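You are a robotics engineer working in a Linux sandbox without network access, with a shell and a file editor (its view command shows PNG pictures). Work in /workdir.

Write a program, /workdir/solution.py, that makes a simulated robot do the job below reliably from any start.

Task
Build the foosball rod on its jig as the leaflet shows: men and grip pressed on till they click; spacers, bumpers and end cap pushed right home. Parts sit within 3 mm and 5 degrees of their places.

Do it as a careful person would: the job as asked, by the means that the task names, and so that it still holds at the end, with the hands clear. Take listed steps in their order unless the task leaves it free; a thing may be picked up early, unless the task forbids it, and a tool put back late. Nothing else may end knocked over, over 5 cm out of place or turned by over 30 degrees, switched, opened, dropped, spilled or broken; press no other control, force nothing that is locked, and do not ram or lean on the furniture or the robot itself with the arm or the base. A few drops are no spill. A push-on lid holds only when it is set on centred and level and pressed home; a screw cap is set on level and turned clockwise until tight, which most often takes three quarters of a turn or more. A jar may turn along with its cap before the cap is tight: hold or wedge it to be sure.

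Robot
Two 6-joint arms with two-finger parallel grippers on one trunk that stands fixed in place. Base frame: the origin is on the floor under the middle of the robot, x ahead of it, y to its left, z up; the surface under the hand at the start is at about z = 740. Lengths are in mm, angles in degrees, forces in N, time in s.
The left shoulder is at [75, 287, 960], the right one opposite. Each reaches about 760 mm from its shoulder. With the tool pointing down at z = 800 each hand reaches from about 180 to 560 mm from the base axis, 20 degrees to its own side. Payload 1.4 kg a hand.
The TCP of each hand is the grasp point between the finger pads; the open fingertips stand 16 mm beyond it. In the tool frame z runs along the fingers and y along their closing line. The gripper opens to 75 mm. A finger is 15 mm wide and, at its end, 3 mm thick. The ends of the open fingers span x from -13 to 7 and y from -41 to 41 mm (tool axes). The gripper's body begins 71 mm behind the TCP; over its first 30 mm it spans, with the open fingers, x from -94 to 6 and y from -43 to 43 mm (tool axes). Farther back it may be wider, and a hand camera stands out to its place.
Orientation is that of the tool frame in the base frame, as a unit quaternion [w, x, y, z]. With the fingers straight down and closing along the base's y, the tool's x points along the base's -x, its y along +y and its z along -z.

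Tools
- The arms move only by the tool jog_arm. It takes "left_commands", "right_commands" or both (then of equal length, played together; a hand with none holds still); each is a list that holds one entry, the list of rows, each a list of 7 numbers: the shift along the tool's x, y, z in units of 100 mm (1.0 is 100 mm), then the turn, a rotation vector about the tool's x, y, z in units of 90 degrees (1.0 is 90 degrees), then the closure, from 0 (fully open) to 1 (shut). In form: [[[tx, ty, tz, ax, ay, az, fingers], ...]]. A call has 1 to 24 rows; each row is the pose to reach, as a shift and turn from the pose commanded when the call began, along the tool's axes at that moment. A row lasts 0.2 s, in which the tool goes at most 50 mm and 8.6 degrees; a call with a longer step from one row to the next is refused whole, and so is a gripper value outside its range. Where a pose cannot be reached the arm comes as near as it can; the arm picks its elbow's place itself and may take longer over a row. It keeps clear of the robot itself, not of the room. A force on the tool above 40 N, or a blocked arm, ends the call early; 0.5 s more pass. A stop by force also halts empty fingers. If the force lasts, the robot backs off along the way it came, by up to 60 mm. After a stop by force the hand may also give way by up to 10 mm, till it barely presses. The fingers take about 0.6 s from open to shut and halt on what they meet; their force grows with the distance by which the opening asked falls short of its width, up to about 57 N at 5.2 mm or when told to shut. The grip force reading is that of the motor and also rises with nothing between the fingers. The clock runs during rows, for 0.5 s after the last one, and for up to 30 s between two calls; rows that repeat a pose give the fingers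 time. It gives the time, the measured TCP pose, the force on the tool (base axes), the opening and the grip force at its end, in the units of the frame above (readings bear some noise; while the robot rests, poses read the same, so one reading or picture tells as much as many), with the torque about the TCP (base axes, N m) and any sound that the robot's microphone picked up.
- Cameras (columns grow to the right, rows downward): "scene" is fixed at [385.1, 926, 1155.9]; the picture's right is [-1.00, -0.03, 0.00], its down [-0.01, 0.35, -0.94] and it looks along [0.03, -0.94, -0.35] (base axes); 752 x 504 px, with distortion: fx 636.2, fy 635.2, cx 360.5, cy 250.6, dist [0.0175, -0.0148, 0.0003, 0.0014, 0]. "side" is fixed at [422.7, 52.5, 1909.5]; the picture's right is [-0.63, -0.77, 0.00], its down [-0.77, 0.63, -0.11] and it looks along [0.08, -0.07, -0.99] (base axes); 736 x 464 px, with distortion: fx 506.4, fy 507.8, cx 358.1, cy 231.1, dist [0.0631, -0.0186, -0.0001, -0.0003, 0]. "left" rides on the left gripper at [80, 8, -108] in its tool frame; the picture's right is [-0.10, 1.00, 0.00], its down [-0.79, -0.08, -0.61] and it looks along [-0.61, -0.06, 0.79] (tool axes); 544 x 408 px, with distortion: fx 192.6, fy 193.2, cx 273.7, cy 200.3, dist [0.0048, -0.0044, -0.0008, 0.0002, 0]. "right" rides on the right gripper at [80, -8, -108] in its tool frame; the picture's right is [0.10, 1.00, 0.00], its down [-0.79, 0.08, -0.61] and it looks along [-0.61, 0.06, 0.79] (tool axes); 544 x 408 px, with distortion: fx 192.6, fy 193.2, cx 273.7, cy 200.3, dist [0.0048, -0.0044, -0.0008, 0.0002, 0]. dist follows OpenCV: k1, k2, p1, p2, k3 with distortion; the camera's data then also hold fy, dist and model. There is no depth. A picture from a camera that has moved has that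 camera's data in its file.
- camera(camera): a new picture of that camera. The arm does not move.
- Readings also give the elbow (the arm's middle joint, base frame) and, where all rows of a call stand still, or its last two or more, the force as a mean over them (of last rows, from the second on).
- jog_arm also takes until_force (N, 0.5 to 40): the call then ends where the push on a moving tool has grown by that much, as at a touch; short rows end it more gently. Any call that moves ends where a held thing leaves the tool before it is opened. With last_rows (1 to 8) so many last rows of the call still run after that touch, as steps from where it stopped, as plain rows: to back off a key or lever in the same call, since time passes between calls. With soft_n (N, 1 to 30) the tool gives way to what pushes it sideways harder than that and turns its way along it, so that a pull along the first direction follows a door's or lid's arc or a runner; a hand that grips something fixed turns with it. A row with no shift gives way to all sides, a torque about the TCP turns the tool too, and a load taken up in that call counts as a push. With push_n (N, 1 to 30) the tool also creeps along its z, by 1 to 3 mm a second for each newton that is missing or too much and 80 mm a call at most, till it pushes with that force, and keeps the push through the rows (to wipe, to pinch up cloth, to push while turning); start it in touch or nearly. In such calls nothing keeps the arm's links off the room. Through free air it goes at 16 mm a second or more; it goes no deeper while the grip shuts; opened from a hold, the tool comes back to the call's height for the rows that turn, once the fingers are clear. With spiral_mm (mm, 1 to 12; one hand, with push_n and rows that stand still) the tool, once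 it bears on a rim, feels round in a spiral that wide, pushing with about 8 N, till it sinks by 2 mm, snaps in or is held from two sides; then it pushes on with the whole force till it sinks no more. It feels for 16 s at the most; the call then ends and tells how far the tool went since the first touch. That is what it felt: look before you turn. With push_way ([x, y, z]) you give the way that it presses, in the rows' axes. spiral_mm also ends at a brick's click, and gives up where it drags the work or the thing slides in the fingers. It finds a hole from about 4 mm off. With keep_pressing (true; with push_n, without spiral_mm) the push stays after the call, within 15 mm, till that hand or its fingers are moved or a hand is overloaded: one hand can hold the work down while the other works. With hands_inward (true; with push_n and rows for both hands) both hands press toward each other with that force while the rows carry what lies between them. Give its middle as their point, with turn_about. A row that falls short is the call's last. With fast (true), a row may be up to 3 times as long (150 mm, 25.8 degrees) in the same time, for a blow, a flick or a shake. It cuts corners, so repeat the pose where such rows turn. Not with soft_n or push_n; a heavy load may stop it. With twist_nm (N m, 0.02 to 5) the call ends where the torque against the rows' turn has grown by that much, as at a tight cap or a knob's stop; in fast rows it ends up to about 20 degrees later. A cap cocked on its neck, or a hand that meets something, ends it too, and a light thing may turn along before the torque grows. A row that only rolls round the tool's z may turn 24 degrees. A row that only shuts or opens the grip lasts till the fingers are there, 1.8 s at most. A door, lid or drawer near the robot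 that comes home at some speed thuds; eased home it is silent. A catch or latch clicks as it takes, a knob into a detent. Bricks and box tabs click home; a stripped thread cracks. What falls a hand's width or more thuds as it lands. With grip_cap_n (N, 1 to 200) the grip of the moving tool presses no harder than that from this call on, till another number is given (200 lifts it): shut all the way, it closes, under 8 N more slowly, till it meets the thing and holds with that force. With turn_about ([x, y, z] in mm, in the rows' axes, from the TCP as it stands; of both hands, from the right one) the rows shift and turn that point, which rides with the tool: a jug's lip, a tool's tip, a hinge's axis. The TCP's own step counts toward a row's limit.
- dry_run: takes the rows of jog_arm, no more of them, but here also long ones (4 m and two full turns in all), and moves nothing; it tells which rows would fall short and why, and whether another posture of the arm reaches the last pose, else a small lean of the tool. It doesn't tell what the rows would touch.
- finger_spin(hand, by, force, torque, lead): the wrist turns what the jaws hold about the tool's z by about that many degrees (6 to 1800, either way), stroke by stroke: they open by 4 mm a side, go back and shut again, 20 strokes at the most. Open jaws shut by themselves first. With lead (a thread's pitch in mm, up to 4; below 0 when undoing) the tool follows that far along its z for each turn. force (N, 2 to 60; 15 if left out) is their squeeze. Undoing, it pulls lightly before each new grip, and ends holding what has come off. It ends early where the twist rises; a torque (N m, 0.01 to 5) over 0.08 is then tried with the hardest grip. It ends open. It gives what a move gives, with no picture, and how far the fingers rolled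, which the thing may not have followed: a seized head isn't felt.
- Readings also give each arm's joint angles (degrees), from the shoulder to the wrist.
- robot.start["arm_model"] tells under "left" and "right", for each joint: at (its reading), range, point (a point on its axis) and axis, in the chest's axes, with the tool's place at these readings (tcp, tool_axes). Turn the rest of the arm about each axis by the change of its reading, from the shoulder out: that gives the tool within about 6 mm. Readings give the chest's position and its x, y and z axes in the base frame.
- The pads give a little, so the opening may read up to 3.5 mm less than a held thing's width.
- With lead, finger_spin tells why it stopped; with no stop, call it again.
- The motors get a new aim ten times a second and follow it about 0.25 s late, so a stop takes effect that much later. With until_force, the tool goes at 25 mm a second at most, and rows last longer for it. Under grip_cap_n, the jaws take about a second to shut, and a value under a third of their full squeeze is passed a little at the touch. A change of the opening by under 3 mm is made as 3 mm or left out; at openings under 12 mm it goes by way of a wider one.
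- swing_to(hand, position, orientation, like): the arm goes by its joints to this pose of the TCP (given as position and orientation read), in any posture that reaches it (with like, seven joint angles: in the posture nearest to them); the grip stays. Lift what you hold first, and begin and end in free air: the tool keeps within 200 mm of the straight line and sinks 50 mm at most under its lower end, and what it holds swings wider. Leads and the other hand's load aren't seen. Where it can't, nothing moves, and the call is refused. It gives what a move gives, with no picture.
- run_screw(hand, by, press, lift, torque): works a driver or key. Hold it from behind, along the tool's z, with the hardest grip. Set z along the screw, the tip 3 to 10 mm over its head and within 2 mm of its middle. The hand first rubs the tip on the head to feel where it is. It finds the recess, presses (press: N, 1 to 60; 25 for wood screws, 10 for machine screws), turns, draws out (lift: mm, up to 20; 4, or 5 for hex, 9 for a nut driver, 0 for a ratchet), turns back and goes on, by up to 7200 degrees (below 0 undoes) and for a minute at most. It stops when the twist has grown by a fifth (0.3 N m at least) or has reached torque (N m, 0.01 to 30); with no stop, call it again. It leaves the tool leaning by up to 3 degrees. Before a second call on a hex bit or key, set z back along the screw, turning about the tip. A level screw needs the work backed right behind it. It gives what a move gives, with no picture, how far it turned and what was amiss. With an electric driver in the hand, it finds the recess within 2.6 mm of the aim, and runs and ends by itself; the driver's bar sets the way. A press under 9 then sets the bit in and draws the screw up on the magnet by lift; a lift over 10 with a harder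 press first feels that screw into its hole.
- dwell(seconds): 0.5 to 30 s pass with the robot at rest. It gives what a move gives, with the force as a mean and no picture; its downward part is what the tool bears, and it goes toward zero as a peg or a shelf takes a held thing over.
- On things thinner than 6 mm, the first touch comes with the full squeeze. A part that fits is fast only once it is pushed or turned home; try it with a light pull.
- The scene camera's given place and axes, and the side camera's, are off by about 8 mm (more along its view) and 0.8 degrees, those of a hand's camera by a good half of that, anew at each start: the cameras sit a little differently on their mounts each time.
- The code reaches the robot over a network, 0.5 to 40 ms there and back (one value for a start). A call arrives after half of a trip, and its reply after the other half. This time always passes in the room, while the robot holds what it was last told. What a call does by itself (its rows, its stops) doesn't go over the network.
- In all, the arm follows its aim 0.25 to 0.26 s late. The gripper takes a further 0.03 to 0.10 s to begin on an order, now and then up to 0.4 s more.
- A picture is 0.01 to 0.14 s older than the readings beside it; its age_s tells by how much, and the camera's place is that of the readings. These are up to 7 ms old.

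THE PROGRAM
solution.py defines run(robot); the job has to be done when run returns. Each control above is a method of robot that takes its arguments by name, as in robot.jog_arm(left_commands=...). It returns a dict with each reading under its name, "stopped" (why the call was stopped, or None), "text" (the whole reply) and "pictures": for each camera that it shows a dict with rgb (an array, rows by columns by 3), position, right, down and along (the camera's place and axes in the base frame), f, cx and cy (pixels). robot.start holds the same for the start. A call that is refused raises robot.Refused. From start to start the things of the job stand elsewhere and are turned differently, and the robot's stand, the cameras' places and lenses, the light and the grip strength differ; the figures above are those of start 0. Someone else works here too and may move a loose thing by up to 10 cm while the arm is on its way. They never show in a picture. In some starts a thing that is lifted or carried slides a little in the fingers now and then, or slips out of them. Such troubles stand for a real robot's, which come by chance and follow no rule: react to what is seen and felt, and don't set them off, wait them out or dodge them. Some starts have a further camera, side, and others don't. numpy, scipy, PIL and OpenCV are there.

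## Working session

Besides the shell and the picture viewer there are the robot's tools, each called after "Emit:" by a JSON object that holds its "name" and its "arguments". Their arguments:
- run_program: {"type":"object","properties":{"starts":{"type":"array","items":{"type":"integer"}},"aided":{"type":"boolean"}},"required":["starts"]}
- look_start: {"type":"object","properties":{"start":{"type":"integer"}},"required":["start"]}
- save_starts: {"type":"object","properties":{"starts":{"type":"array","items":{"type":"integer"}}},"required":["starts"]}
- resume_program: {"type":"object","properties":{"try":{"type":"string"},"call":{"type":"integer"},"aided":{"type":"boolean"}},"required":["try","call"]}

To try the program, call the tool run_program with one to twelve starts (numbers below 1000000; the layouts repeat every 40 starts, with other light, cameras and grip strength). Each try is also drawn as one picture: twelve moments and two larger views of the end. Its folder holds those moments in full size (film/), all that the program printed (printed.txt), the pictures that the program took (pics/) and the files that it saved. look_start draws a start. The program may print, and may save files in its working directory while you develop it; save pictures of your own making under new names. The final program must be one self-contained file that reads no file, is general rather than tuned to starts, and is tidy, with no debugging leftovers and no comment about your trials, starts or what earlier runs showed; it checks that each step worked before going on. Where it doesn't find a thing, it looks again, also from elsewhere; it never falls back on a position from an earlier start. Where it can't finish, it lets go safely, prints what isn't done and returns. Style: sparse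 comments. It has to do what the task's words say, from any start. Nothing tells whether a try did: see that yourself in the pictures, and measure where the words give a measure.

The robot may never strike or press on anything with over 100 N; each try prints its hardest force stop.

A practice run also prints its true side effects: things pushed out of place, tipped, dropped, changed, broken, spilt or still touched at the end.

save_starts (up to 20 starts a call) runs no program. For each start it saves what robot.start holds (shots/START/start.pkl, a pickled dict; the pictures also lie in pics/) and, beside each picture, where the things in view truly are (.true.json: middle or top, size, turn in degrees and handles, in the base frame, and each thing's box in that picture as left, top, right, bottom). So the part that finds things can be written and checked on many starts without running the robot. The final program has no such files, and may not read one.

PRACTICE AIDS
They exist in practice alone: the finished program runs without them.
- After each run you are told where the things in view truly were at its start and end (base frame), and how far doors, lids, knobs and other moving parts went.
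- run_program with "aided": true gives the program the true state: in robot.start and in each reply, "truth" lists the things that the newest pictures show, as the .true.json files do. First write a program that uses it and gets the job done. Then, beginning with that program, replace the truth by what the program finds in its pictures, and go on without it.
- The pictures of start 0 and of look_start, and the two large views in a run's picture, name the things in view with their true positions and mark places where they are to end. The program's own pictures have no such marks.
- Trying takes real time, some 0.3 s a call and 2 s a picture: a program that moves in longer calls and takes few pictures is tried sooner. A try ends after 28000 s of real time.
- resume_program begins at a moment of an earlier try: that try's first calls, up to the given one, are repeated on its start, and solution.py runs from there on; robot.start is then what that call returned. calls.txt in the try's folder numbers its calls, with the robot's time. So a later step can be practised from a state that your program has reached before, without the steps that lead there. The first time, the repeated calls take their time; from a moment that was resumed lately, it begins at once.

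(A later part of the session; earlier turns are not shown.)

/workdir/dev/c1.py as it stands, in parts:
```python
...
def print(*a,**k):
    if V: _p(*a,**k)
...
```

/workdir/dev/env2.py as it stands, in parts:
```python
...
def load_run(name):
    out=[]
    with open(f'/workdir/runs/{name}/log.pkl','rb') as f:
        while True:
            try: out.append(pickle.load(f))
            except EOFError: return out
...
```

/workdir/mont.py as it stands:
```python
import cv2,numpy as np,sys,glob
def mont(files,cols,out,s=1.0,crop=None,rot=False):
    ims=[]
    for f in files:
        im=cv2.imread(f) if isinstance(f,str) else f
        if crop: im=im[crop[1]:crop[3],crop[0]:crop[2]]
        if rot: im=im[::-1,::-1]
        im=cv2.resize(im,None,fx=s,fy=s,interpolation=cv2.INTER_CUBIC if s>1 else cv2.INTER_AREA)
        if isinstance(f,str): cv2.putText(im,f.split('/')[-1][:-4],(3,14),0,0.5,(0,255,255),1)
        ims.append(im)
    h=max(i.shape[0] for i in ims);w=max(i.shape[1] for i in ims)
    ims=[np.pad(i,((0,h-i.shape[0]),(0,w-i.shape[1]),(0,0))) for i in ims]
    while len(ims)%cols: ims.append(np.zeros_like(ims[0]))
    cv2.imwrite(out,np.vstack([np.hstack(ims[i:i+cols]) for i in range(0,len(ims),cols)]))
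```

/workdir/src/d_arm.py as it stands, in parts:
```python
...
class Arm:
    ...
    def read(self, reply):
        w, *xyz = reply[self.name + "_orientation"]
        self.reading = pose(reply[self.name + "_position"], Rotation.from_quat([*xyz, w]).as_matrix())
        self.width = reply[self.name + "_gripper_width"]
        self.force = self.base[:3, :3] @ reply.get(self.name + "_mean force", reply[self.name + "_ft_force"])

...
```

```bash
cd /workdir; for s in 48 52 73; do echo "=== $s"; awk '/^grip at/{f=1} f' runs/027_start$s/log.txt | grep -v "look \|travel \[\|settle\|   tube\|      end" | cut -c1-170 | head -70; done
```

```text
=== 48
grip at [-118. -396.   19.] [-0.02 -1.    0.  ] right grasp 205 cost 2.0
    refind 0.39 120 [ 0.   1.5  0.1 -1.5  0.3  1.1]
    refind 0.55 145 [-0.2  1.   0.1 -0.3 -0.7  0.5]
    gripped 30.8 0 [-1.6  0.3 -1.6  0.1  1.8  0.2]
    [pic 639]    in hand 0 0.52 88 [-0.2  0.1 -2.5  0.1 -1.  -0.1] 0.52 0.52 0.52 0.47 0.61
    [pic 642]    in hand 0 0.59 101 [-0.1  0.1 -1.5  0.1 -2.  -0.2] 0.59 0.61 0.55 0.60 0.68
    backward 0.05
TAP [0.5 0. ] [0. 0.]
    [pic 647]    in hand 0 0.59 101 [-0.1  0.1 -1.4  0.1 -2.  -0.2] 0.59 0.56 0.56
    before [ 2.2 -0.9  1. ] [ 0.    1.   -0.01]
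    [pic 651]    in hand 0 0.60 101 [-0.1  0.1 -1.4  0.1 -2.  -0.2] 0.60 0.57 0.60
    before [ 0.2  0.2 -1.1] [ 0.  1. -0.]
    [pic 655]    in hand 0 0.60 102 [-0.1  0.1 -1.4  0.1 -2.  -0.2] 0.60 0.57 0.56
    before [1.9 0.1 2.6] [-0.  1. -0.]
    TRUE [   1.81 -525.93   50.51] 
    enter 2.5 1.5 [ 0.29 -2.9  -1.5 ] 28.9 
    bore [-0.2 -0.5  2.9] [-0.5 -0.6 59.9]
    enter 5.5 2.5 [-1.41 -4.1  -1.29] 28.9 
    enter 9.0 1.5 [-0.91 -9.6  -0.49] 28.9 
    [pic 660]    in hand 0 0.59 101 [-0.1  0.1 -1.5  0.1 -2.  -0.2] 0.59 0.57 0.55 0.57 0.67
    backward 0.03
TAP [1.5 0.5] [-0.3 -0.3]
    [pic 665]    in hand 0 0.60 101 [-0.   0.1 -1.4  0.1 -2.  -0.2] 0.60 0.58 0.57
    before [ 0.5 -0.6 -0.1] [0. 1. 0.]
    TRUE [   0.41 -526.63   49.04] 
    enter 2.5 0.4 [ 0.29 -4.   -1.2 ] 28.9 
    bore [4.9 1.5 2.3] [ 2.4  2.3 59.3]
    enter 5.5 0.6 [ 1.49 -6.5  -1.31] 28.9 
    enter 9.0 0.4 [  0.09 -10.7   -0.4 ] 28.9 
    [pic 670]    in hand 0 0.60 102 [-0.1  0.1 -1.6  0.1 -2.  -0.2] 0.60 0.57 0.56 0.58 0.63
    backward 0.06
Trouble with the right grip: the grip is the wrong way round.
== checkpoint 670 t=962.8 cpu=62
    stage at [-121.  -395.    30.6] [-68. -68. -70.] 0.1459773397077273
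    [pic 677]    in hand 0 0.66 89 [ 0.4  0.4 -2.3  0.   2.1  0.1] 0.66 0.66 0.66 0.70 0.73
    refind 0.56 119 [-0.9 -0.8  2.4  1.2  0.4 -0.2]
missing []
grip at [-121. -396.   31.] [0.01 1.   0.  ] right grasp 215 cost 2.0
    refind 0.58 115 [ 1.  -0.5  0.2 -1.8 -1.   0.1]
    refind 0.66 143 [-0.1  0.6  0.1 -2.5 -0.3 -0.1]
    gripped 29.1 0 [-2.1 -0.  -1.5 -0.1  0.8  0.1]
    [pic 710]    in hand 0 0.65 88 [-1.  -0.1 -2.4  0.1 -2.  -0.3] 0.65 0.65 0.65 0.67 0.68
    [pic 712]    in hand 0 0.63 100 [-0.1 -0.1  0.1  0.  -0.4 -0. ] 0.63 0.63 0.63 0.63 0.63
    backward -0.01
TAP [0.5 0. ] [0. 0.]
    [pic 717]    in hand 0 0.67 100 [-0.2 -0.1  0.2  0.  -0.5 -0.1] 0.67 0.67 0.67
    before [ 1.   0.6 -0.2] [ 0.  1. -0.]
    [pic 720]    in hand 0 0.67 100 [-0.2 -0.1  0.2  0.  -0.5 -0.1] 0.67 0.67 0.67
    before [ 1.1  0.5 -0.1] [0. 1. 0.]
    [pic 723]    in hand 0 0.67 100 [-0.2 -0.1  0.2  0.  -0.5 -0.1] 0.67 0.67 0.67
    before [0.8 0.4 0.7] [0. 1. 0.]
    TRUE [   0.45 -525.56   48.5 ] 
    enter 2.5 1.2 [ 0.39 -3.4  -1.6 ] 29.1 
    bore [2.2 1.1 2.8] [ 1.2  1.8 59.8]
    enter 5.5 0.9 [ 0.19 -6.7  -0.8 ] 29.1 
    enter 9.0 2.0 [-1.02 -8.4  -2.39] 29.1 
    [pic 728]    in hand 0 0.64 100 [-0.1 -0.1  0.2  0.  -0.4 -0.1] 0.64 0.64 0.64 0.64 0.66
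    backward -0.01
TAP [0. 0.] [0.6 0.9]
    [pic 733]    in hand 0 0.67 100 [-0.2 -0.1  0.2  0.  -0.5 -0.1] 0.67 0.67 0.67
    before [ 0.6 -0.9  0.8] [-0.  1.  0.]
    [pic 735]    in hand 0 0.67 100 [-0.2 -0.1  0.2  0.  -0.5 -0.1] 0.67 0.67 0.67
    before [ 1.3 -0.1  0.5] [-0.  1. -0.]
    [pic 739]    in hand 0 0.67 100 [-0.2 -0.1  0.3  0.  -0.5 -0.1] 0.67 0.67 0.67
    before [ 0.3  0.9 -0.7] [-0.  1.  0.]
    TRUE [  -0.26 -525.05   45.76] 
    enter 2.5 3.9 [ 0.09 -3.7  -1.3 ] 29.1 
    bore [-0.6 -2.2  5.6] [ 0.8 -1.4 62.6]
    enter 5.5 16.2 [ 0.09 -1.9  -2.  ] 31.5 
RESULT [ 1.3 -3.3 74.1] True
=== 52
grip at [-120. -394.   19.] [ 0.01  1.   -0.  ] right grasp 203 cost 2.4
    refind 0.41 116 [-3.8 -0.9 -0.1 -2.4  0.4 -0.2]
    refind 0.42 160 [ 0.7  0.6 -0.3 -1.2  1.2  0.8]
    gripped 32.0 0 [ 3.6 -0.9  1.5 -0.1 -2.5 -1.2]
    [pic 619]    in hand 0 0.56 101 [ 0.  -0.1 -1.2  0.2 -2.  -0.4] 0.56 0.56 0.54 0.59 0.55
    [pic 621]    in hand 0 0.40 99 [-0.1 -0.7  0.7 -0.1  1.1  0.6] 0.40 0.40 0.64 0.73 0.78
    backward -0.01
TAP [0.5 0. ] [0. 0.]
    [pic 626]    in hand 0 0.68 100 [-0.1 -1.1  1.   0.3 -0.6 -0.6] 0.68 0.68 0.68
    before [-0.7 -0.5 -4.7] [ 0.    1.   -0.01]
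    [pic 630]    in hand 0 0.77 95 [-0.2 -0.3  0.3  0.1  0.  -0.3] 0.77 0.77 0.77
    before [ 0.2 -0.5 -0.4] [-0.    1.   -0.02]
    TRUE [   0.06 -526.51   48.26] 
    enter 2.5 1.7 [ 1.29 -3.41 -2.49] 28.8 
    bore [0.7 0.6 3.3] [-0.6  0.9 60.3]
    enter 5.5 1.4 [ 0.46 -7.21 -1.69] 28.8 
    enter 9.0 1.5 [  1.54 -10.51  -1.58] 28.8 
    [pic 635]    in hand 0 0.76 97 [-0.2 -0.3  0.4  0.1 -0.5 -0.3] 0.76 0.75 0.76 0.75 0.76
    backward -0.01
TAP [ 1.5 -0.5] [-0.3  0.4]
    [pic 640]    in hand 0 0.75 97 [-0.2 -0.4  0.3  0.1  0.  -0.3] 0.75 0.76 0.75
    before [0.3 0.8 2.3] [-0.01  1.   -0.  ]
    [pic 644]    in hand 0 0.77 95 [-0.2 -0.3  0.3  0.1  0.  -0.3] 0.77 0.75 0.77
    before [-0.9  1.2 -2.9] [-0.01  1.   -0.  ]
    [pic 648]    in hand 0 0.76 96 [-0.2 -0.3  0.2  0.1  0.  -0.3] 0.76 0.76 0.76
    before [ 0.6  0.2 -0.3] [-0.01  1.   -0.  ]
    TRUE [  -0.95 -525.84   47.58] 
    enter 2.5 0.0 [ 1.18 -4.31 -1.69] 28.8 
    bore [0.1 0.  2. ] [-1.7  1.  59. ]
    enter 5.5 0.5 [ 0.17 -5.8  -0.99] 28.8 
    enter 9.0 0.8 [-0.56 -9.8  -0.59] 28.8 
    [pic 653]    in hand 0 0.76 96 [-0.2 -0.3  0.3  0.1 -0.  -0.3] 0.76 0.75 0.76 0.75 0.76
    backward -0.01
TAP [ 2.  -0.5] [-1.   0.7]
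    [pic 657]    in hand 0 0.76 97 [-0.2 -0.4  0.3  0.1  0.1 -0.2] 0.76 0.75 0.76
    before [-1.1 -0.3 -1.4] [-0.02  1.    0.01]
    [pic 661]    in hand 0 0.76 96 [-0.2 -0.4  0.3  0.1  0.2 -0.2] 0.76 0.75 0.76
    before [ 0.1 -0.9 -1.3] [-0.02  1.    0.01]
    [pic 664]    in hand 0 0.75 97 [-0.2 -0.4  0.3  0.1  0.2 -0.2] 0.75 0.75 0.75
    before [-0.3  0.  -1.4] [-0.03  1.    0.01]
    TRUE [  -2.05 -525.95   45.94] 
    enter 2.5 0.1 [-0.52 -2.8  -0.6 ] 28.8 
    bore [-0.9 -2.9  1.4] [-1.2 -1.1 58.4]
    enter 5.5 -0.5 [ 0.46 -7.1  -0.59] 28.8 
    enter 9.0 0.4 [-0.16 -9.4  -1.19] 28.8 
    [pic 669]    in hand 0 0.76 97 [-0.2 -0.4  0.3  0.1  0.2 -0.2] 0.76 0.76 0.76 0.76 0.77
    backward -0.01
TAP [2.5 0.5] [-1.1 -0.2]
    [pic 673]    in hand 0 0.75 97 [-0.2 -0.4  0.3  0.1  0.3 -0.2] 0.75 0.75 0.75
    before [-0.3 -0.  -3.2] [-0.03  1.    0.01]
    [pic 677]    in hand 0 0.75 98 [-0.2 -0.3  0.3  0.1  0.3 -0.2] 0.75 0.76 0.75
    before [-1.6  2.2 -5.1] [-0.04  1.    0.02]
    [pic 681]    in hand 0 0.74 98 [-0.2 -0.3  0.3  0.1  0.3 -0.2] 0.74 0.75 0.74
    before [-1.4  1.4 -3.5] [-0.04  1.    0.02]
    TRUE [  -1.79 -524.52   45.32] 
    enter 2.5 -0.1 [ 1.28 -4.31 -2.09] 28.8 
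    bore [-2.4 -4.2  1.9] [-1.5 -5.1 58.9]
    enter 5.5 1.0 [ 0.08 -4.8  -1.89] 28.8 
    enter 9.0 0.6 [ -0.06 -10.1   -1.39] 28.8 
    [pic 686]    in hand 0 0.75 97 [-0.2 -0.4  0.3  0.1  0.2 -0.2] 0.75 0.75 0.75 0.75 0.76
    backward -0.02
TAP [2.5 0.5] [-1.3 -2.6]
    [pic 691]    in hand 0 0.75 96 [-0.2 -0.4  0.3  0.1  0.2 -0.2] 0.75 0.75 0.75
    before [-1.9  1.7 -4.1] [-0.03  1.    0.03]
    [pic 695]    in hand 0 0.76 96 [-0.2 -0.4  0.3  0.1  0.2 -0.2] 0.76 0.75 0.76
    before [-1.9  1.3 -4.2] [-0.03  1.    0.03]
    [pic 699]    in hand 0 0.75 97 [-0.2 -0.4  0.3  0.1  0.2 -0.2] 0.75 0.76 0.75
    before [-1.3  1.2 -2.3] [-0.03  1.    0.04]
    TRUE [  -1.12 -524.76   47.55] 
    enter 2.5 -0.3 [-1.12 -3.59 -0.9 ] 28.8 
=== 73
grip at [-120. -395.   31.] [0. 1. 0.] right grasp 58 cost 3.8
    refind 0.74 105 [-1.4 -0.4  0.7  1.5 -0.   1. ]
    refind 0.71 127 [ 0.3  0.3  0.1  0.2 -0.3 -0.6]
    gripped 31.7 0 [-0.9  0.5 -0.8  0.2  0.5  0.3]
    [pic 752]    in hand 0 0.74 86 [-0.9 -0.2 -2.3 -0.   0.5  0. ] 0.74 0.74 0.74 0.74 0.74
    [pic 754]    in hand 0 0.66 83 [-0.1  0.   0.  -0.   0.3  0. ] 0.66 0.66 0.66 0.67 0.66
    backward -0.05
TAP [0.5 0. ] [0. 0.]
    [pic 756]    in hand 0 0.65 82 [-0.1 -0.   0.  -0.   0.6 -0. ] 0.65 0.65 0.65
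    before [-1.4 -1.7 -1.9] [ 0.    1.   -0.02]
    [pic 758]    in hand 0 0.65 83 [-0.1 -0.  -0.  -0.   0.6 -0. ] 0.65 0.66 0.65
    before [-0.6 -0.7 -0.8] [ 0.    1.   -0.02]
    [pic 762]    in hand 0 0.65 82 [-0.1 -0.   0.  -0.   0.7 -0. ] 0.65 0.66 0.65
    before [-0.  -0.2 -0.2] [ 0.01  1.   -0.02]
    TRUE [  -0.82 -526.16   48.42] 
    enter 2.5 2.8 [ 2.38 -3.02 -2.1 ] 29.4 
    bore [1.8 1.2 4.2] [-0.9  2.2 61.2]
    enter 5.5 3.3 [-0.54 -5.7  -0.79] 29.4 
    enter 9.0 4.3 [-0.25 -8.2  -0.49] 29.4 
    [pic 767]    in hand 0 0.63 84 [-0.1  0.   0.1  0.   0.5 -0. ] 0.63 0.64 0.63 0.63 0.62
    backward -0.05
TAP [ 0.5 -0.5] [-0.4  1.1]
    [pic 772]    in hand 0 0.65 83 [-0.1  0.   0.1  0.   0.6 -0.1] 0.65 0.65 0.65
    before [ 0.8 -1.   1.2] [ 0.01  1.   -0.02]
    [pic 776]    in hand 0 0.65 84 [-0.1  0.   0.   0.   0.6 -0.1] 0.65 0.65 0.65
    before [-0.3 -0.6 -0.2] [ 0.01  1.   -0.02]
    TRUE [  -2.61 -526.58   47.1 ] 
    enter 2.5 3.2 [-1.42 -3.29  0.31] 29.4 
    bore [-0.7 -0.2  4.8] [-1.1  0.9 61.8]
    enter 5.5 16.9 [-2.01 -1.89  0.11] 32.0 
RESULT [-1.2  0.4 74.8] True
    drive 0.0 12 62.4 [-3.5  2.  -1.1 -0.6 -1.9] [ 0.2  -1.25 -0.77] 32.0 
    drive 3.0 8 60.8 [-2.2  0.5 -0.4  0.2 -1.1] [-1.01 -1.49  0.9 ] 32.0 
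    drive 6.0 8 60.7 [-1.9  0.1 -0.4 -0.1 -1.1] [ 0.06 -6.    0.  ] 32.0 
    drive 9.0 8 57.5 [-1.8  0.2 -0.3  0.1 -0.6] [-0.25 -8.9   0.41] 32.0 
  STOP stopped in row 6 (right hand): the arm was blocked; the commanded pose is now the measured one
    drive 12.0 8 58.7 [-4.9  1.6 -1.   0.1 -2.7] [-0.4 -0.9  0.7] 32.0 
    refind 0.64 118 [-1.  -4.4 -1.6  2.   0.  -0.3]
    left at [  -1.  -502.8   45.8] False
== checkpoint 788 t=1150.4 cpu=83
    refind 0.38 100 [-0.3  1.3 -0.9  0.2  0.  -0.1]
    refind 0.39 116 [-0.1  1.1 -0.3  0.3  0.  -0.1]
    gripped 32.3 0 [ 0.2  0.6 -1.9  0.1 -0.4 -0.1]
    drive 0.0 12 57.8 [-0.5  0.6 -0.2 -0.3 -1.6] [ 2.56 -2.2  -1.28] 32.3 
    drive 3.0 8 55.0 [ 0.5  0.4  0.  -0.3 -0.8] [ 1.77 -5.11  0.1 ] 32.3 
    drive 6.0 8 44.4 [ 0.9  0.3  0.2 -0.3  0.4] [ 0.07 -4.5   0.  ] 32.3 
    drive 3.5 16 27.8 [ 1.3  1.2 -0.4 -0.2 -0.1] [ 1.18 -3.11  0.5 ] 32.3 
    drive 2.1 28 2.6 [ 0.8  0.9 -0.7 -0.2 -0.4] [-0.71 -1.5  -0.7 ] 32.3 
    drive 0.5 5 3.3 [ 0.6  1.6 -0.8 -0.6 -0.7] [ 1.13 -1.33 -0.52] 32.3 
    drive 3.5 5 1.6 [ 0.8  1.2 -0.6 -0.7 -0.4] [-0.31 -3.33  0.55] 32.3 
    drive 6.5 5 -2.8 [ 1.1  0.9 -0.3 -0.6  0.5] [ 0.12 -7.03  0.44] 32.3 
    drive 9.5 5 -3.3 [ 0.9  0.9 -0.1 -0.7  0.1] [  1.13 -10.82   0.28] 32.3 
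  STOP stopped in row 3 (right hand): the arm was blocked; the commanded pose is now the measured one
    drive 12.5 5 6.2 [ 1.   1.2 -1.6 -0.8 -2. ] [  1.74 -13.85   0.61] 32.3 
    refind 0.58 104 [-0.4 -3.  -1.   0.2  0.   0.2]
    left at [  -0.4 -444.5   46.4] False
== checkpoint 813 t=1185.1 cpu=84
    refind 0.57 101 [-0.2  0.5 -0.5 -0.1  0.   0.1]
    refind 0.56 112 [-0.1 -0.9 -0.3 -0.   0.   0.1]
    gripped 31.7 0 [-0.7  0.5 -0.9  0.1  0.5  0.2]
    drive 0.0 5 2.8 [-0.7  0.3 -0.1  0.2 -0.5] [ 0.41 -1.08  0.06] 31.7 
    drive 3.0 5 0.4 [-0.6 -0.1  0.1  0.3 -0. ] [ 0.56 -4.21  0.16] 31.7 
    drive 6.0 5 0.2 [-0.9 -0.3  0.2  0.  -0.1] [ 1.47 -7.87  0.19] 31.7 
    drive 9.0 5 -0.4 [-1.2 -0.3  0.3 -0.   0.1] [  1.98 -10.93   0.32] 31.7 
    drive 12.0 5 -1.2 [-1.1 -0.5  0.2 -0.1  0.1] [  2.89 -14.25   0.01] 31.4 
  STOP stopped in row 3 (right hand): the arm was blocked; the commanded pose is now the measured one
    drive 15.0 5 9.3 [ 0.  -0.  -1.2 -0.5 -2. ] [  2.98 -17.35   0.21] 31.4 
    refind 0.56 107 [-0.4 -1.2 -0.2 -0.5  0.  -0.6]
    left at [  -0.4 -442.8   47.2] False
== checkpoint 831 t=1204.4 cpu=84
```

```bash
cd /workdir; awk '/checkpoint 831/{f=1} f' runs/027_start73/log.txt | grep -v "look \|travel \[\|settle\|   tube\|      end" | cut -c1-170 | head -30; grep -c "STOP" runs/02[67]_*/log.txt | grep -v ":0"; cat > dev/s8.py <<'EOF'
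exec(open('/workdir/dev/env2.py').read())
name=sys.argv[1]; log=load_run(name)
for k,(n,kw,r) in enumerate(log):
    if n=='jog_arm' and k>int(sys.argv[2]) and 'grip_cap_n' in kw and 'right_commands' in kw and len(kw['right_commands'][0])>1:
        rows=np.array(kw['right_commands'][0])
        print(k,len(rows),round(kw['grip_cap_n'],1),'last row',(rows[-1,:3]*100).round(),(rows[-1,3:6]*90).round(),'q',np.array(r['right_joint angles']).round(),'F',r['right_ft_force'],'T',r['right_torque'],r['stopped'] and r['stopped'][:40])
print(log[-1][2]['text'][:50])
for n,kw,r in log:
    if n=='jog_arm' and r['stopped']: print(r['text']); break
EOF
python3 dev/s8.py 027_start73 778
```

```text
== checkpoint 831 t=1204.4 cpu=84
    refind 0.56 103 [-0.2  0.1 -0.5 -0.   0.   0. ]
    refind 0.57 113 [-0.1 -0.4 -0.2  0.   0.   0. ]
    gripped 31.7 0 [-0.8  0.2 -0.  -0.7  0.1 -0.9]
    drive 0.0 5 0.8 [-0.4  0.6 -0.2 -0.1 -0.4] [ 0.91 -1.6  -0.98] 31.7 
    drive 3.0 5 -0.4 [-0.4  0.2 -0.2 -0.2 -0.2] [ 0.14 -4.01  0.17] 31.7 
    drive 6.0 5 -0.7 [-1.9  0.1 -0.1  0.1 -0.3] [ 2.63 -7.98  0.2 ] 31.7 
    drive 9.0 5 -1.8 [-1.4 -0.5  0.   0.  -0.1] [  0.71 -10.1    0.35] 31.7 
    drive 12.0 5 -2.1 [-1.4 -0.3  0.1 -0.3  0.1] [  2.16 -13.65  -0.01] 31.7 
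    HEARD 846 heard: snap
  STOP stopped in row 3 (right hand): the arm was blocked; the commanded pose is now the measured one
    drive 15.0 5 6.3 [ 0.2 -0.3 -1.1 -0.6 -2.2] [  3.64 -16.83   0.01] 31.4 
    refind 0.57 104 [-0.3 -0.5  0.  -0.4 -0.  -1.2]
    left at [  -0.3 -442.    47.4] True
== checkpoint 851 t=1225.5 cpu=85
    rod 0.51 1374 [-0.2  0.4 -0.9 -0.   0.4  0.1] pins -16.0 -12.0 0.14 at [-0.2  0.4 -0.4 -0.   0.4  0.1]
== checkpoint 858 t=1245.9 cpu=86
== end 858 t=1245.9 cpu=86
runs/026_start1/log.txt:1
runs/026_start16/log.txt:2
runs/026_start37/log.txt:1
runs/026_start6/log.txt:2
runs/026_start7/log.txt:1
runs/027_start38/log.txt:1
runs/027_start39/log.txt:1
runs/027_start61/log.txt:1
runs/027_start73/log.txt:6
779 4 25 last row [ 21.  -8. -13.] [ 1.  5. -0.] q [ -26.   74.    0.   65.  -24.   76. -103.] F [0.3, -1.6, -0.6] T [-0.04, -0.02, -0.03] None
780 6 25 last row [-23.  15.   8.] [-2. -5.  0.] q [ -26.   75.    0.   64.  -23.   75. -103.] F [-1.0, -1.5, 0.9] T [0.0, 0.03, -0.01] None
781 6 25 last row [-28.   1.   7.] [-1. -4. -0.] q [ -26.   75.    0.   64.  -23.   75. -103.] F [0.1, -6.0, 0.0] T [0.03, 0.01, -0.11] None
782 6 25 last row [-28.   2.   7.] [-1. -4. -0.] q [ -25.   74.    0.   65.  -24.   75. -103.] F [-0.2, -8.9, 0.4] T [0.02, -0.03, -0.08] None
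783 6 26.4 last row [-30.   6.   9.] [-1. -4.  0.] q [ -25.   74.    0.   66.  -24.   77. -103.] F [-0.4, -0.9, 0.7] T [-0.02, -0.06, -0.02] stopped in row 6 (right hand): the arm w
799 4 25 last row [10.  9. -1.] [-1. -1.  0.] q [-31.  77.   0.  57. -16.  65.  75.] F [1.2, -1.3, -0.8] T [0.04, 0.02, 0.02] None
800 6 25 last row [ 24. -13.   4.] [1. 5. 1.] q [-31.  77.   0.  57. -16.  64.  75.] F [1.8, -5.1, 0.1] T [0.0, 0.04, 0.02] None
801 6 25 last row [29.  1.  2.] [0. 4. 0.] q [-30.  76.   0.  58. -16.  64.  75.] F [0.1, -4.5, 0.0] T [-0.08, 0.01, 0.0] None
802 8 25 last row [-3.  5. -2.] [-1. -4. -0.] q [-28.  74.   0.  63. -19.  66.  76.] F [1.2, -3.1, 0.5] T [-0.13, -0.01, -0.03] None
803 9 25 last row [16.  3. -0.] [-0. -2. -0.] q [-26.  71.   0.  70. -24.  68.  77.] F [-0.7, -1.5, -0.7] T [-0.07, 0.03, -0.04] None
804 3 25 last row [-12.   3.  -1.] [-1. -2. -0.] q [-26.  71.   0.  70. -24.  69.  77.] F [0.9, -1.9, 0.3] T [-0.08, -0.03, 0.02] None
805 3 25 last row [25. -8.  1.] [1. 4. 0.] q [-26.  71.   0.  70. -24.  68.  77.] F [-0.1, -3.2, -0.4] T [-0.13, -0.01, -0.07] None
806 3 25 last row [28. -5.  2.] [1. 4. 0.] q [-26.  71.   0.  70. -24.  68.  77.] F [0.0, -7.0, -0.4] T [-0.08, -0.03, 0.02] None
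807 3 25 last row [30. -6.  3.] [1. 4. 0.] q [-25.  71.   0.  71. -25.  68.  78.] F [0.4, -10.7, -0.1] T [-0.11, 0.02, -0.01] None
808 3 27.5 last row [26. -6.  3.] [1. 4. 0.] q [-25.  71.   0.  72. -26.  71.  78.] F [-0.5, -0.8, -0.4] T [-0.06, -0.03, -0.07] stopped in row 3 (right hand): the arm w
821 3 25 last row [ 4.  6. -2.] [-0.  0. -0.] q [-26.  70.   0.  66. -11.  70.  74.] F [0.8, -1.6, -0.2] T [0.06, 0.0, 0.0] None
822 3 25 last row [27. -5.  2.] [ 1.  4. -0.] q [-25.  70.   0.  66. -12.  70.  74.] F [0.7, -4.2, 0.0] T [0.0, 0.03, 0.01] None
823 3 25 last row [29. -5.  2.] [ 1.  4. -0.] q [-25.  70.   0.  67. -12.  70.  74.] F [1.1, -8.0, 0.5] T [0.07, -0.01, 0.0] None
824 3 25 last row [27. -6.  3.] [1. 4. 0.] q [-25.  69.   0.  67. -12.  70.  74.] F [2.1, -11.3, 1.4] T [0.04, 0.01, 0.08] None
825 3 26.4 last row [26. -6.  4.] [1. 4. 0.] q [-25.  69.   0.  68. -13.  70.  74.] F [1.9, -13.9, -0.1] T [0.03, -0.03, 0.05] None
826 3 33.0 last row [26. -6.  4.] [1. 4. 0.] q [-25.  69.   0.  68. -14.  72.  75.] F [1.5, -2.5, -0.5] T [-0.01, -0.02, -0.02] stopped in row 3 (right hand): the arm w
841 3 25 last row [ 4. 10. -4.] [-1. -0. -0.] q [-25.  69.   0.  68. -14.  71.  74.] F [0.7, -1.3, -1.1] T [0.05, 0.0, 0.09] None
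842 3 25 last row [27. -6.  1.] [ 1.  4. -0.] q [-25.  69.   0.  68. -15.  71.  75.] F [0.7, -3.9, 0.3] T [0.06, -0.01, 0.09] None
843 3 25 last row [28. -6.  2.] [ 1.  4. -0.] q [-25.  68.   0.  69. -15.  71.  75.] F [0.8, -7.2, -0.5] T [0.05, 0.02, 0.12] None
844 3 25 last row [27. -6.  2.] [1. 4. 0.] q [-25.  69.   0.  69. -15.  71.  75.] F [0.4, -9.3, 0.6] T [0.01, 0.01, 0.1] None
845 3 26.4 last row [27. -6.  3.] [1. 4. 0.] q [-24.  68.   0.  70. -15.  71.  75.] F [2.9, -13.5, 0.1] T [0.05, -0.03, 0.14] None
846 3 33.0 last row [26. -6.  4.] [1. 4. 0.] q [-24.  68.   0.  70. -17.  74.  75.] F [-0.8, 0.1, 1.2] T [-0.09, -0.02, -0.26] stopped in row 3 (right hand): the arm w
time: 1245.9
left_position: [274.9, 390.6, 953.0]

time: 1036.3
left_position: [648.7, 202.1, 824.3]
left_orientation: [0.238, -0.576, 0.667, -0.408]
left_ft_force: [-0.3, -0.7, -0.1]
left_mean force: [0.23, 0.04, 0.02]
left_torque: [0.0, -0.02, 0.0]
left_gripper_width: 36.6
left_gripper_force: 0.1
left_joint angles: [1.3, 50.9, 0.0, 96.7, -22.8, 75.5, 90.7]
left_elbow: [285.0, 294.9, 1127.0]
right_position: [692.4, -352.9, 786.5]
right_orientation: [0.399, 0.597, 0.597, 0.358]
right_ft_force: [-1.5, -0.8, -0.1]
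right_mean force: [0.25, -13.58, 0.73]
right_torque: [0.05, 0.02, 0.0]
right_gripper_width: 26.4
right_gripper_force: 27.3
right_joint angles: [-10.5, 62.9, 0.0, 89.5, -37.0, 83.4, 83.8]
right_elbow: [310.9, -346.1, 1079.9]
right joints allow a turn about the tool's z of: [30.0, -200.0]
chest position: [-0.2, 0.1, 960.1]
chest axes: [[1.0, 0.0001, 0.0001], [-0.0001, 1.0, 0.0], [-0.0001, 0.0, 1.0]]
stops so far: 1
stopped in row 3 (right hand): the arm was blocked; the commanded pose is now the measured one
```

```bash
cd /workdir; cat src/a_base.py; cat src/e_plan.py
```

```text
"""Builds the foosball rod on its jig with two soft arms, guided by edge fits of known shapes."""
import functools
import itertools

import cv2
import numpy as np
from scipy import ndimage
from scipy.linalg import block_diag
from scipy.optimize import linear_sum_assignment
from scipy.spatial import ConvexHull
from scipy.spatial.transform import Rotation

EX, EY, EZ = np.eye(3)
ORIGIN = np.zeros(3)
SIDE = {"left": 1, "right": -1}
norm = np.linalg.norm


class Trouble(Exception):
    """A step did not go as it should."""


# ---------------------------------------------------------------- poses (mm, degrees; also in stacks)

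def turn(vector):
    vector = np.radians(np.asarray(vector, float))
    return Rotation.from_rotvec(vector.reshape(-1, 3)).as_matrix().reshape(vector.shape + (3,))


def rotvec(R):
    return np.degrees(Rotation.from_matrix(R[..., :3, :3].reshape(-1, 3, 3)).as_rotvec()).reshape(R.shape[:-2] + (3,))


def pose(p=ORIGIN, R=np.eye(3)):
    p = np.asarray(p, float)
    M = np.zeros(np.broadcast_shapes(p.shape[:-1], R.shape[:-2]) + (4, 4))
    M[..., :3, :3], M[..., :3, 3], M[..., 3, 3] = R[..., :3, :3], p, 1
    return M


def spin(axis, angle):
    return pose(R=turn(np.multiply.outer(angle, axis)))


def rx(angle):
    return spin(EX, angle)


def ry(angle):
    return spin(EY, angle)


def rz(angle):
    return spin(EZ, angle)


def place(M):
    return M[..., :3, 3]


def inv(M):
    R = np.swapaxes(M[..., :3, :3], -1, -2)
    return pose(-(R @ M[..., :3, 3:])[..., 0], R)


def carry(M, points):
    points = np.asarray(points, float)
    return points @ np.swapaxes(M[..., :3, :3], -1, -2) + (place(M) if points.ndim == 1 else place(M)[..., None, :])


def shifted(M, d):
    return pose(place(M) + d, M)


def twist(x, centre):
    """The motion that shifts by x[:3] and turns by x[3:] about centre."""
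    R = turn(x[..., 3:6])
    return pose(centre + x[..., :3] - R @ centre, R)


def gap(A, B):
    """Shift and turn, in world axes, that take pose B to pose A."""
    return np.concatenate([place(A) - place(B), rotvec(A @ inv(B))], -1)


def nudged(M, x):
    x = np.asarray(x, float)
    return pose(place(M) + x[..., :3], turn(x[..., 3:]) @ M[..., :3, :3])


def unit(v):
    return v / np.maximum(norm(v, axis=-1, keepdims=True), 1e-9)


def angle(x, y):
    return np.degrees(np.arctan2(y, x))


def wrap(a):
    return (a + 180) % 360 - 180


def cos(a):
    return np.cos(np.radians(a))


def sin(a):
    return np.sin(np.radians(a))


def spread(shift, tilt, axes=np.eye(3)):
    """Covariance of a twist from its standard deviations along the given axes."""
    A = np.kron(np.eye(2), axes[:3, :3])
    return A @ np.diag(np.r_[np.broadcast_to(shift, 3), np.broadcast_to(tilt, 3)] ** 2) @ A.T


def grid(*axes):
    return np.array(list(itertools.product(*axes)), float)


DOWN = ry(180)

# ---------------------------------------------------------------- arm kinematics

LIMITS = np.array([[-140, 140], [-80, 112], [20, 170], [-86, 86], [6, 174], [-116, 116]])


def links(q, s):
    """Frames of the six joints and of the tool, in the base frame; s is 1 for the left arm, -1 for the right."""
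    q = np.moveaxis(q, -1, 0)
    steps = (pose([60, 300 * s, 960], rz(-s * q[0])), pose([20, 0, 0], ry(q[1])), pose([0, 0, 264], ry(q[2] - 90)),
             pose([245, 0, 60], ry(q[3])), pose([74, 0, 0], rz(s * (q[4] - 90))), pose([35.3, 0, 0], rx(-s * q[5])),
             pose([131, 0, -44], ry(90)))
    return list(itertools.accumulate(steps, np.matmul))


def joint_axes(frames, s):
    return np.stack([F[..., :3, :3] @ a for F, a in zip(frames, (-s * EZ, EY, EY, EY, s * EZ, -s * EX))], -2)


def joints(M, s):
    """Joint angles, elbow up, for a tool pose, and the mm of reach to spare."""
    wx, wy, wz = np.moveaxis(carry(M, [-44, 0, -166.3]) - [60, 300 * s, 960], -1, 0)
    yaw = angle(wx, wy)
    R = rz(-yaw) @ M
    pitch, swing = angle(R[..., 0, 2], -R[..., 2, 2]), np.degrees(np.arcsin(np.clip(R[..., 1, 2], -1, 1)))
    x, z = np.hypot(wx, wy) - 20 - 74 * cos(pitch), wz + 74 * sin(pitch)
    d, fore = np.hypot(x, z), np.hypot(245, 60)
    bend = np.degrees(np.arccos(np.clip((d * d - 264 ** 2 - fore ** 2) / (2 * 264 * fore), -1, 1)))
    shoulder = angle(z, x) - angle(264 + fore * cos(bend), fore * sin(bend))
    elbow = bend + angle(245, 60)
    R = rz(-swing) @ ry(-pitch) @ R
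    return np.stack([-s * yaw, shoulder, elbow, wrap(pitch - shoulder - elbow + 90), 90 + s * swing,
                     -s * angle(R[..., 1, 1], R[..., 2, 1])], -1), 264 + fore - d


# ---------------------------------------------------------------- room for the hand

PIVOT = np.array([0, 0, 9.0])  # where the pads bear on a held thing


def skin(corners, step):
    """Points on the faces of an axis-parallel box."""
    low, high = corners.min(0), corners.max(0)
    points = grid(*(np.linspace(a, b, int((b - a) / step) + 2) for a, b in zip(low, high)))
    return points[((points == low) | (points == high)).any(1)]


def finger_points(width):
    z, share, s, outer = grid((16, 13, 9, 4, -2, -9, -17, -27, -37, -47, -58), np.linspace(0, 1, 7), (-1, 1), (0, 1)).T
    back, thick = -6.2 - 1.19 * (16 - z), 1.7 + 0.275 * (16 - z)
    return np.c_[7 + share * (back - 7), s * (width / 2 + outer * thick), z]


def body_points(width):
    wide = max(43, width / 2 + 27)
    return np.r_[skin(box(-94, 7, -wide, wide, -101, -62), 22), skin(box(68, 94, -20, 20, -122, -95), 14),
                 skin(box(-80, -8, -35, 35, -200, -120), 45)]


class Relief:
    """The heights of the table and what stands on it, on a millimetre grid, with the leaflet as a slope behind the jig."""

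    CORNER = np.array([-400, -760])

    def __init__(self, bodies):
        self.top, self.maps = np.zeros((1520, 760), np.float32), {}
        self.top[:, :TABLE_EDGE - 3 - self.CORNER[0]] = -200
        for p in sorted((carry(M, p) for shape, M in bodies for p in shape.parts), key=lambda p: p[:, 2].max()):
            outline = cv2.convexHull(np.round((p[:, :2] - self.CORNER) * 8).astype(np.int32))
            cv2.fillConvexPoly(self.top, outline, float(p[:, 2].max()), shift=3)
        behind = self.top[360:-360, 145 - self.CORNER[0]:]
        behind[:] = np.maximum(behind, np.minimum(np.arange(behind.shape[1]) * 2.2, 330))

    def clearance(self, points, margin):
        """How far the lowest of the points is over whatever lies within margin mm of it."""
        if margin not in self.maps:
            form = cv2.MORPH_ELLIPSE if margin < 5 else cv2.MORPH_RECT
            self.maps[margin] = cv2.dilate(self.top, cv2.getStructuringElement(form, (2 * margin + 1,) * 2))
        x, y = (np.clip(points[..., k] - self.CORNER[k] + 0.5, 0, self.top.shape[1 - k] - 1).astype(np.int32) for k in (0, 1))
        return (points[..., 2] - self.maps[margin][y, x]).min(-1)

    def crowding(self, tools, width):
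        """A cost that grows as the hand at each pose nears other things and is infinite where it would hit them."""
        fingers, body = carry(tools, finger_points(width)), carry(tools, body_points(width))
        return (np.where((self.clearance(fingers, 0) < -0.5) | (self.clearance(body, 8) < 4), np.inf, 0)
                + 0.8 * (self.clearance(fingers, 2) < -0.5) + 0.2 * (self.clearance(fingers, 4) < -0.5))


def tool_at(tip, lean, yaw=0, tilt=0):
    """Tool poses with the middle of the fingertips at tip, leaning away from the camera, tilted sideways and turned."""
    return pose(tip, rz(yaw) @ rx(tilt) @ ry(-np.asarray(lean, float)) @ DOWN) @ pose([-0.4, 0, -16])


def upward(tool):
    """The steepest way that keeps the jaws on either side of what is between them."""
    return unit(EZ - tool[:3, 1] * tool[2, 1])


def access(arm, tools, relief, openings):
    """The cost of bringing the open hand down to each pose."""
    cost = np.where(place(tools @ arm.mount)[..., 2] > 0, arm.strain(tools), np.inf)
    good = np.isfinite(cost)
    if good.any():
        cost[good] += arm.strain(shifted(tools[good], EZ * 40))
    openings = np.broadcast_to(openings, cost.shape)
    for opening in np.unique(openings):
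        good = np.isfinite(cost) & (openings == opening)
        if good.any():
            cost[good] += relief.crowding(tools[good], opening)
    return cost


class Grasps:
    """Ways to take a thing: tool poses in its frame, costs, openings, and which of them suit its fitting."""

    def __init__(self, *families):
        columns = zip(*([tools, *np.broadcast_arrays(*rest, tools[:, 0, 0])[:3]] for tools, *rest in families))
        self.tools, self.costs, self.openings, self.final = map(np.concatenate, columns)


def shell_grasps(kind):
    """Best across the torso with the camera over the foot, clear of walls and rod; else askew, by legs or foot, or from another side."""
    floor = MIDDLES[kind][2] - 7
    lean = np.array([0, 6, 12, 20, 28, 35, 41, 46, 50, 54, 58])
    x = -1 + 0 * lean if kind == "plain" else np.interp(lean, (0, 35, 50), (-18, -11.5, -10.5))
    tips = np.c_[x, 0 * x, floor + (1.5 if kind == "plain" else 2.5) + 6.6 * sin(lean)]
    families = [(tool_at(tips, lean), np.abs(lean - 20) / 100 + extra, opening, True) for opening, extra in ((44, 0), (37, 0.5))]
    for roll, x, width, extra in ((0, -4, 30, 0.1), (0, -36, 20, 0.8), (0, -66, 22, 1.6), (180, -4, 30, 0.6), (180, 8, 30, 0.6),
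                                  (180, -66, 22, 1), (90, -4, 14, 0.6), (-90, -4, 14, 0.6)):
        for skew in (0, 20, 35, 50):
            lean, yaw, way = grid((-35, -20, -10, 0, 12, 25, 36, 45, 50), (0, 180), {-skew, skew}).T
            tips = np.c_[x + 0 * lean, 0 * lean, floor + 1.5 + 6.6 * np.abs(sin(lean))]
            opening = min(75, round((width + 16 * sin(skew)) / cos(skew) + 11))
            tools = twist(np.r_[ORIGIN, roll * EX], MIDDLES[kind]) @ tool_at(tips, lean, yaw + way)
            families.append((tools, np.abs(lean - 10) / 100 + extra + skew / 15, opening, False))
    return Grasps(*families)


def tube_grasps(kind):
    """Across the sides, at a slant to the axis that is small for fitting; else, for a ring, by its faces."""
    shape, ways = SHAPES[kind], []
    for slant, lead, cost in ((10, 0.4, 0), (0, 0.4, 0.1), (20, 0.4, 0.1), (-15, 0.4, 1), (30, 0.4, 1), (40, 0.2, 1.2), (50, 0.2, 1.5),
                              (40, 0.7, 1.6), (50, 0.7, 1.9), (70, 0.2, 3), (90, 0.2, 3), (70, 0.9, 3.3), (90, 0.9, 3.3)):
        tip = pose([-7 * cos(slant), 0, shape.half * (1 - lead) - 6.6 * cos(slant)], ry(slant - 90))
        ways.append((tip, cost, 2 * shape.radius, slant <= 50))
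        ways.append((rx(180) @ tip, cost + 0.5 * (not shape.bore), 2 * shape.radius, slant <= (50 if shape.bore else 10)))
    if shape.bore:
        ways += [(rx(flip) @ pose([-2, 0, 0], ry(-90) @ rz(90)), 3, 2 * shape.half, False) for flip in (0, 180)]
    return Grasps(*((rz(np.arange(0, 360, 15)) @ tip @ pose([-0.4, 0, -16]), cost + tight, round(width + room), suits)
                    for tip, cost, width, suits in ways for room, tight in ((14, 0), (7, 0.5))))


def pushed(M, middle, point, way, length):
    """The poses, 5 mm apart, of a thing on the table that is pushed at a point and turns on its friction."""
    poses = []
    for k in range(length // 5):
        lever = np.cross(EZ, point + 5 * k * way - middle)
        spin = 5 * lever @ way / (30 ** 2 + lever @ lever)
        shift = 5 * way - spin * lever
        M, middle = twist(np.r_[shift, np.degrees(spin) * EZ], middle) @ M, middle + shift
        poses.append(M)
    return np.array(poses)


def as_gripped(kind, M):
    """How a thing at M in the tool's frame lies once the jaws have squared it; a tube's mouth leads and its x points to the hand."""
    if kind in MIDDLES:
        across = M[:3, 1 + np.abs(M[1, 1:3]).argmax()]
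        axis = np.cross(across, EY * np.sign(across[1]))
        M = twist(np.r_[ORIGIN, unit(axis) * np.degrees(np.arcsin(norm(axis)))], PIVOT) @ M
        return shifted(M, -EY * carry(M, MIDDLES[kind])[1])
    axis = M[:3, 2]
    if abs(axis[1]) > 0.7:
        return pose(place(M) * [1, 0, 1], np.c_[-EZ, -EX, EY])
    axis = unit(axis * [1, 0, 1])
    if SHAPES[kind].bore and axis[0] + 0.3 * axis[2] < 0:
        axis = -axis
    y = EY if axis[0] + 0.3 * axis[2] > 0 else -EY
    return pose(place(M) * [1, 0, 1], np.c_[np.cross(y, axis), y, axis])


def on_rod(s, y, roll):
    """Poses of a tube on that side of the rod, its z inward and its x leaning from upright toward the robot."""
    return pose(np.multiply.outer(y, s * EY) + AXIS * EZ, ry(-np.asarray(roll, float)) @ pose(R=np.c_[EZ, -s * EX, -s * EY]))


GRASPS = {kind: tube_grasps(kind) if kind in TUBES else shell_grasps(kind) for kind in SHAPES if kind != "rod"}
BARE = Relief([])


def hand_points(arm):
    """Points on the hand and what it holds, in the tool's frame."""
    points = [finger_points(max(arm.width, arm.opening))[::3], body_points(75)]
    return np.vstack(points + ([carry(arm.in_hand, arm.held.shape.hull)] if arm.held else []))


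def route(arm, M, relief):
    """Poses that lead up, across and down to M, high enough to pass over everything."""
    here, points = arm.goal, hand_points(arm)
    # Round things bounce and roll away if they fall, so they are carried low and slowly.
    pace, room = (22, 13) if arm.held and arm.held.kind in TUBES else (40, 22)
    qa, qb = arm.solve(here)[0], arm.solve(M)[0]
    count = int(max(norm(place(M) - place(here)), np.abs(qb - qa).max() * 5.7) / pace) + 2
    share = (0.5 - 0.5 * cos(np.arange(count + 1) * 180 / count)) * 0.4 + np.linspace(0, 0.6, count + 1)
    path = pose(place(here) + np.outer(share, place(M) - place(here)), arm.model(qa + np.outer(share, qb - qa), arm.errors))
    lack = room - relief.clearance(carry(path, points), 16)
    if lack.max() > 0:
        path[:, 2, 3] = np.maximum(path[:, 2, 3], (path[:, 2, 3] + lack)[lack > 0].max())
    up, down = (int(d / 22 + 0.8) for d in (path[0, 2, 3] - here[2, 3], path[-1, 2, 3] - M[2, 3]))
    return [*(between(here, path[0], up) if up else []), *path, *([path[-1], *between(path[-1], M, down)] if down else []), M, M]


def viewpoint(arm, point, distance, relief, yaws=(0, -30, 30)):
    """A tool pose whose camera sees the point from as steeply above as the arm allows."""
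    lean, yaw, far = grid(np.arange(-15, 46, 7.5), yaws, (1, 1.2)).T
    R = rz(yaw) @ ry(-lean) @ DOWN
    sight = R[:, :3, :3] @ arm.mount[:3, :3] @ unit(np.array([0, -0.33, 1]))
    tools = pose(point - sight * (distance * far)[:, None] - R[:, :3, :3] @ place(arm.mount), R)
    cost = arm.strain(tools) + np.abs(lean) / 40 + np.abs(yaw - yaws[0]) / 150 + (far - 1) * 3
    cost[relief.clearance(carry(tools, hand_points(arm)), 16) < 15] = np.inf
    return tools[cost.argmin()] if np.isfinite(cost.min()) else None
```

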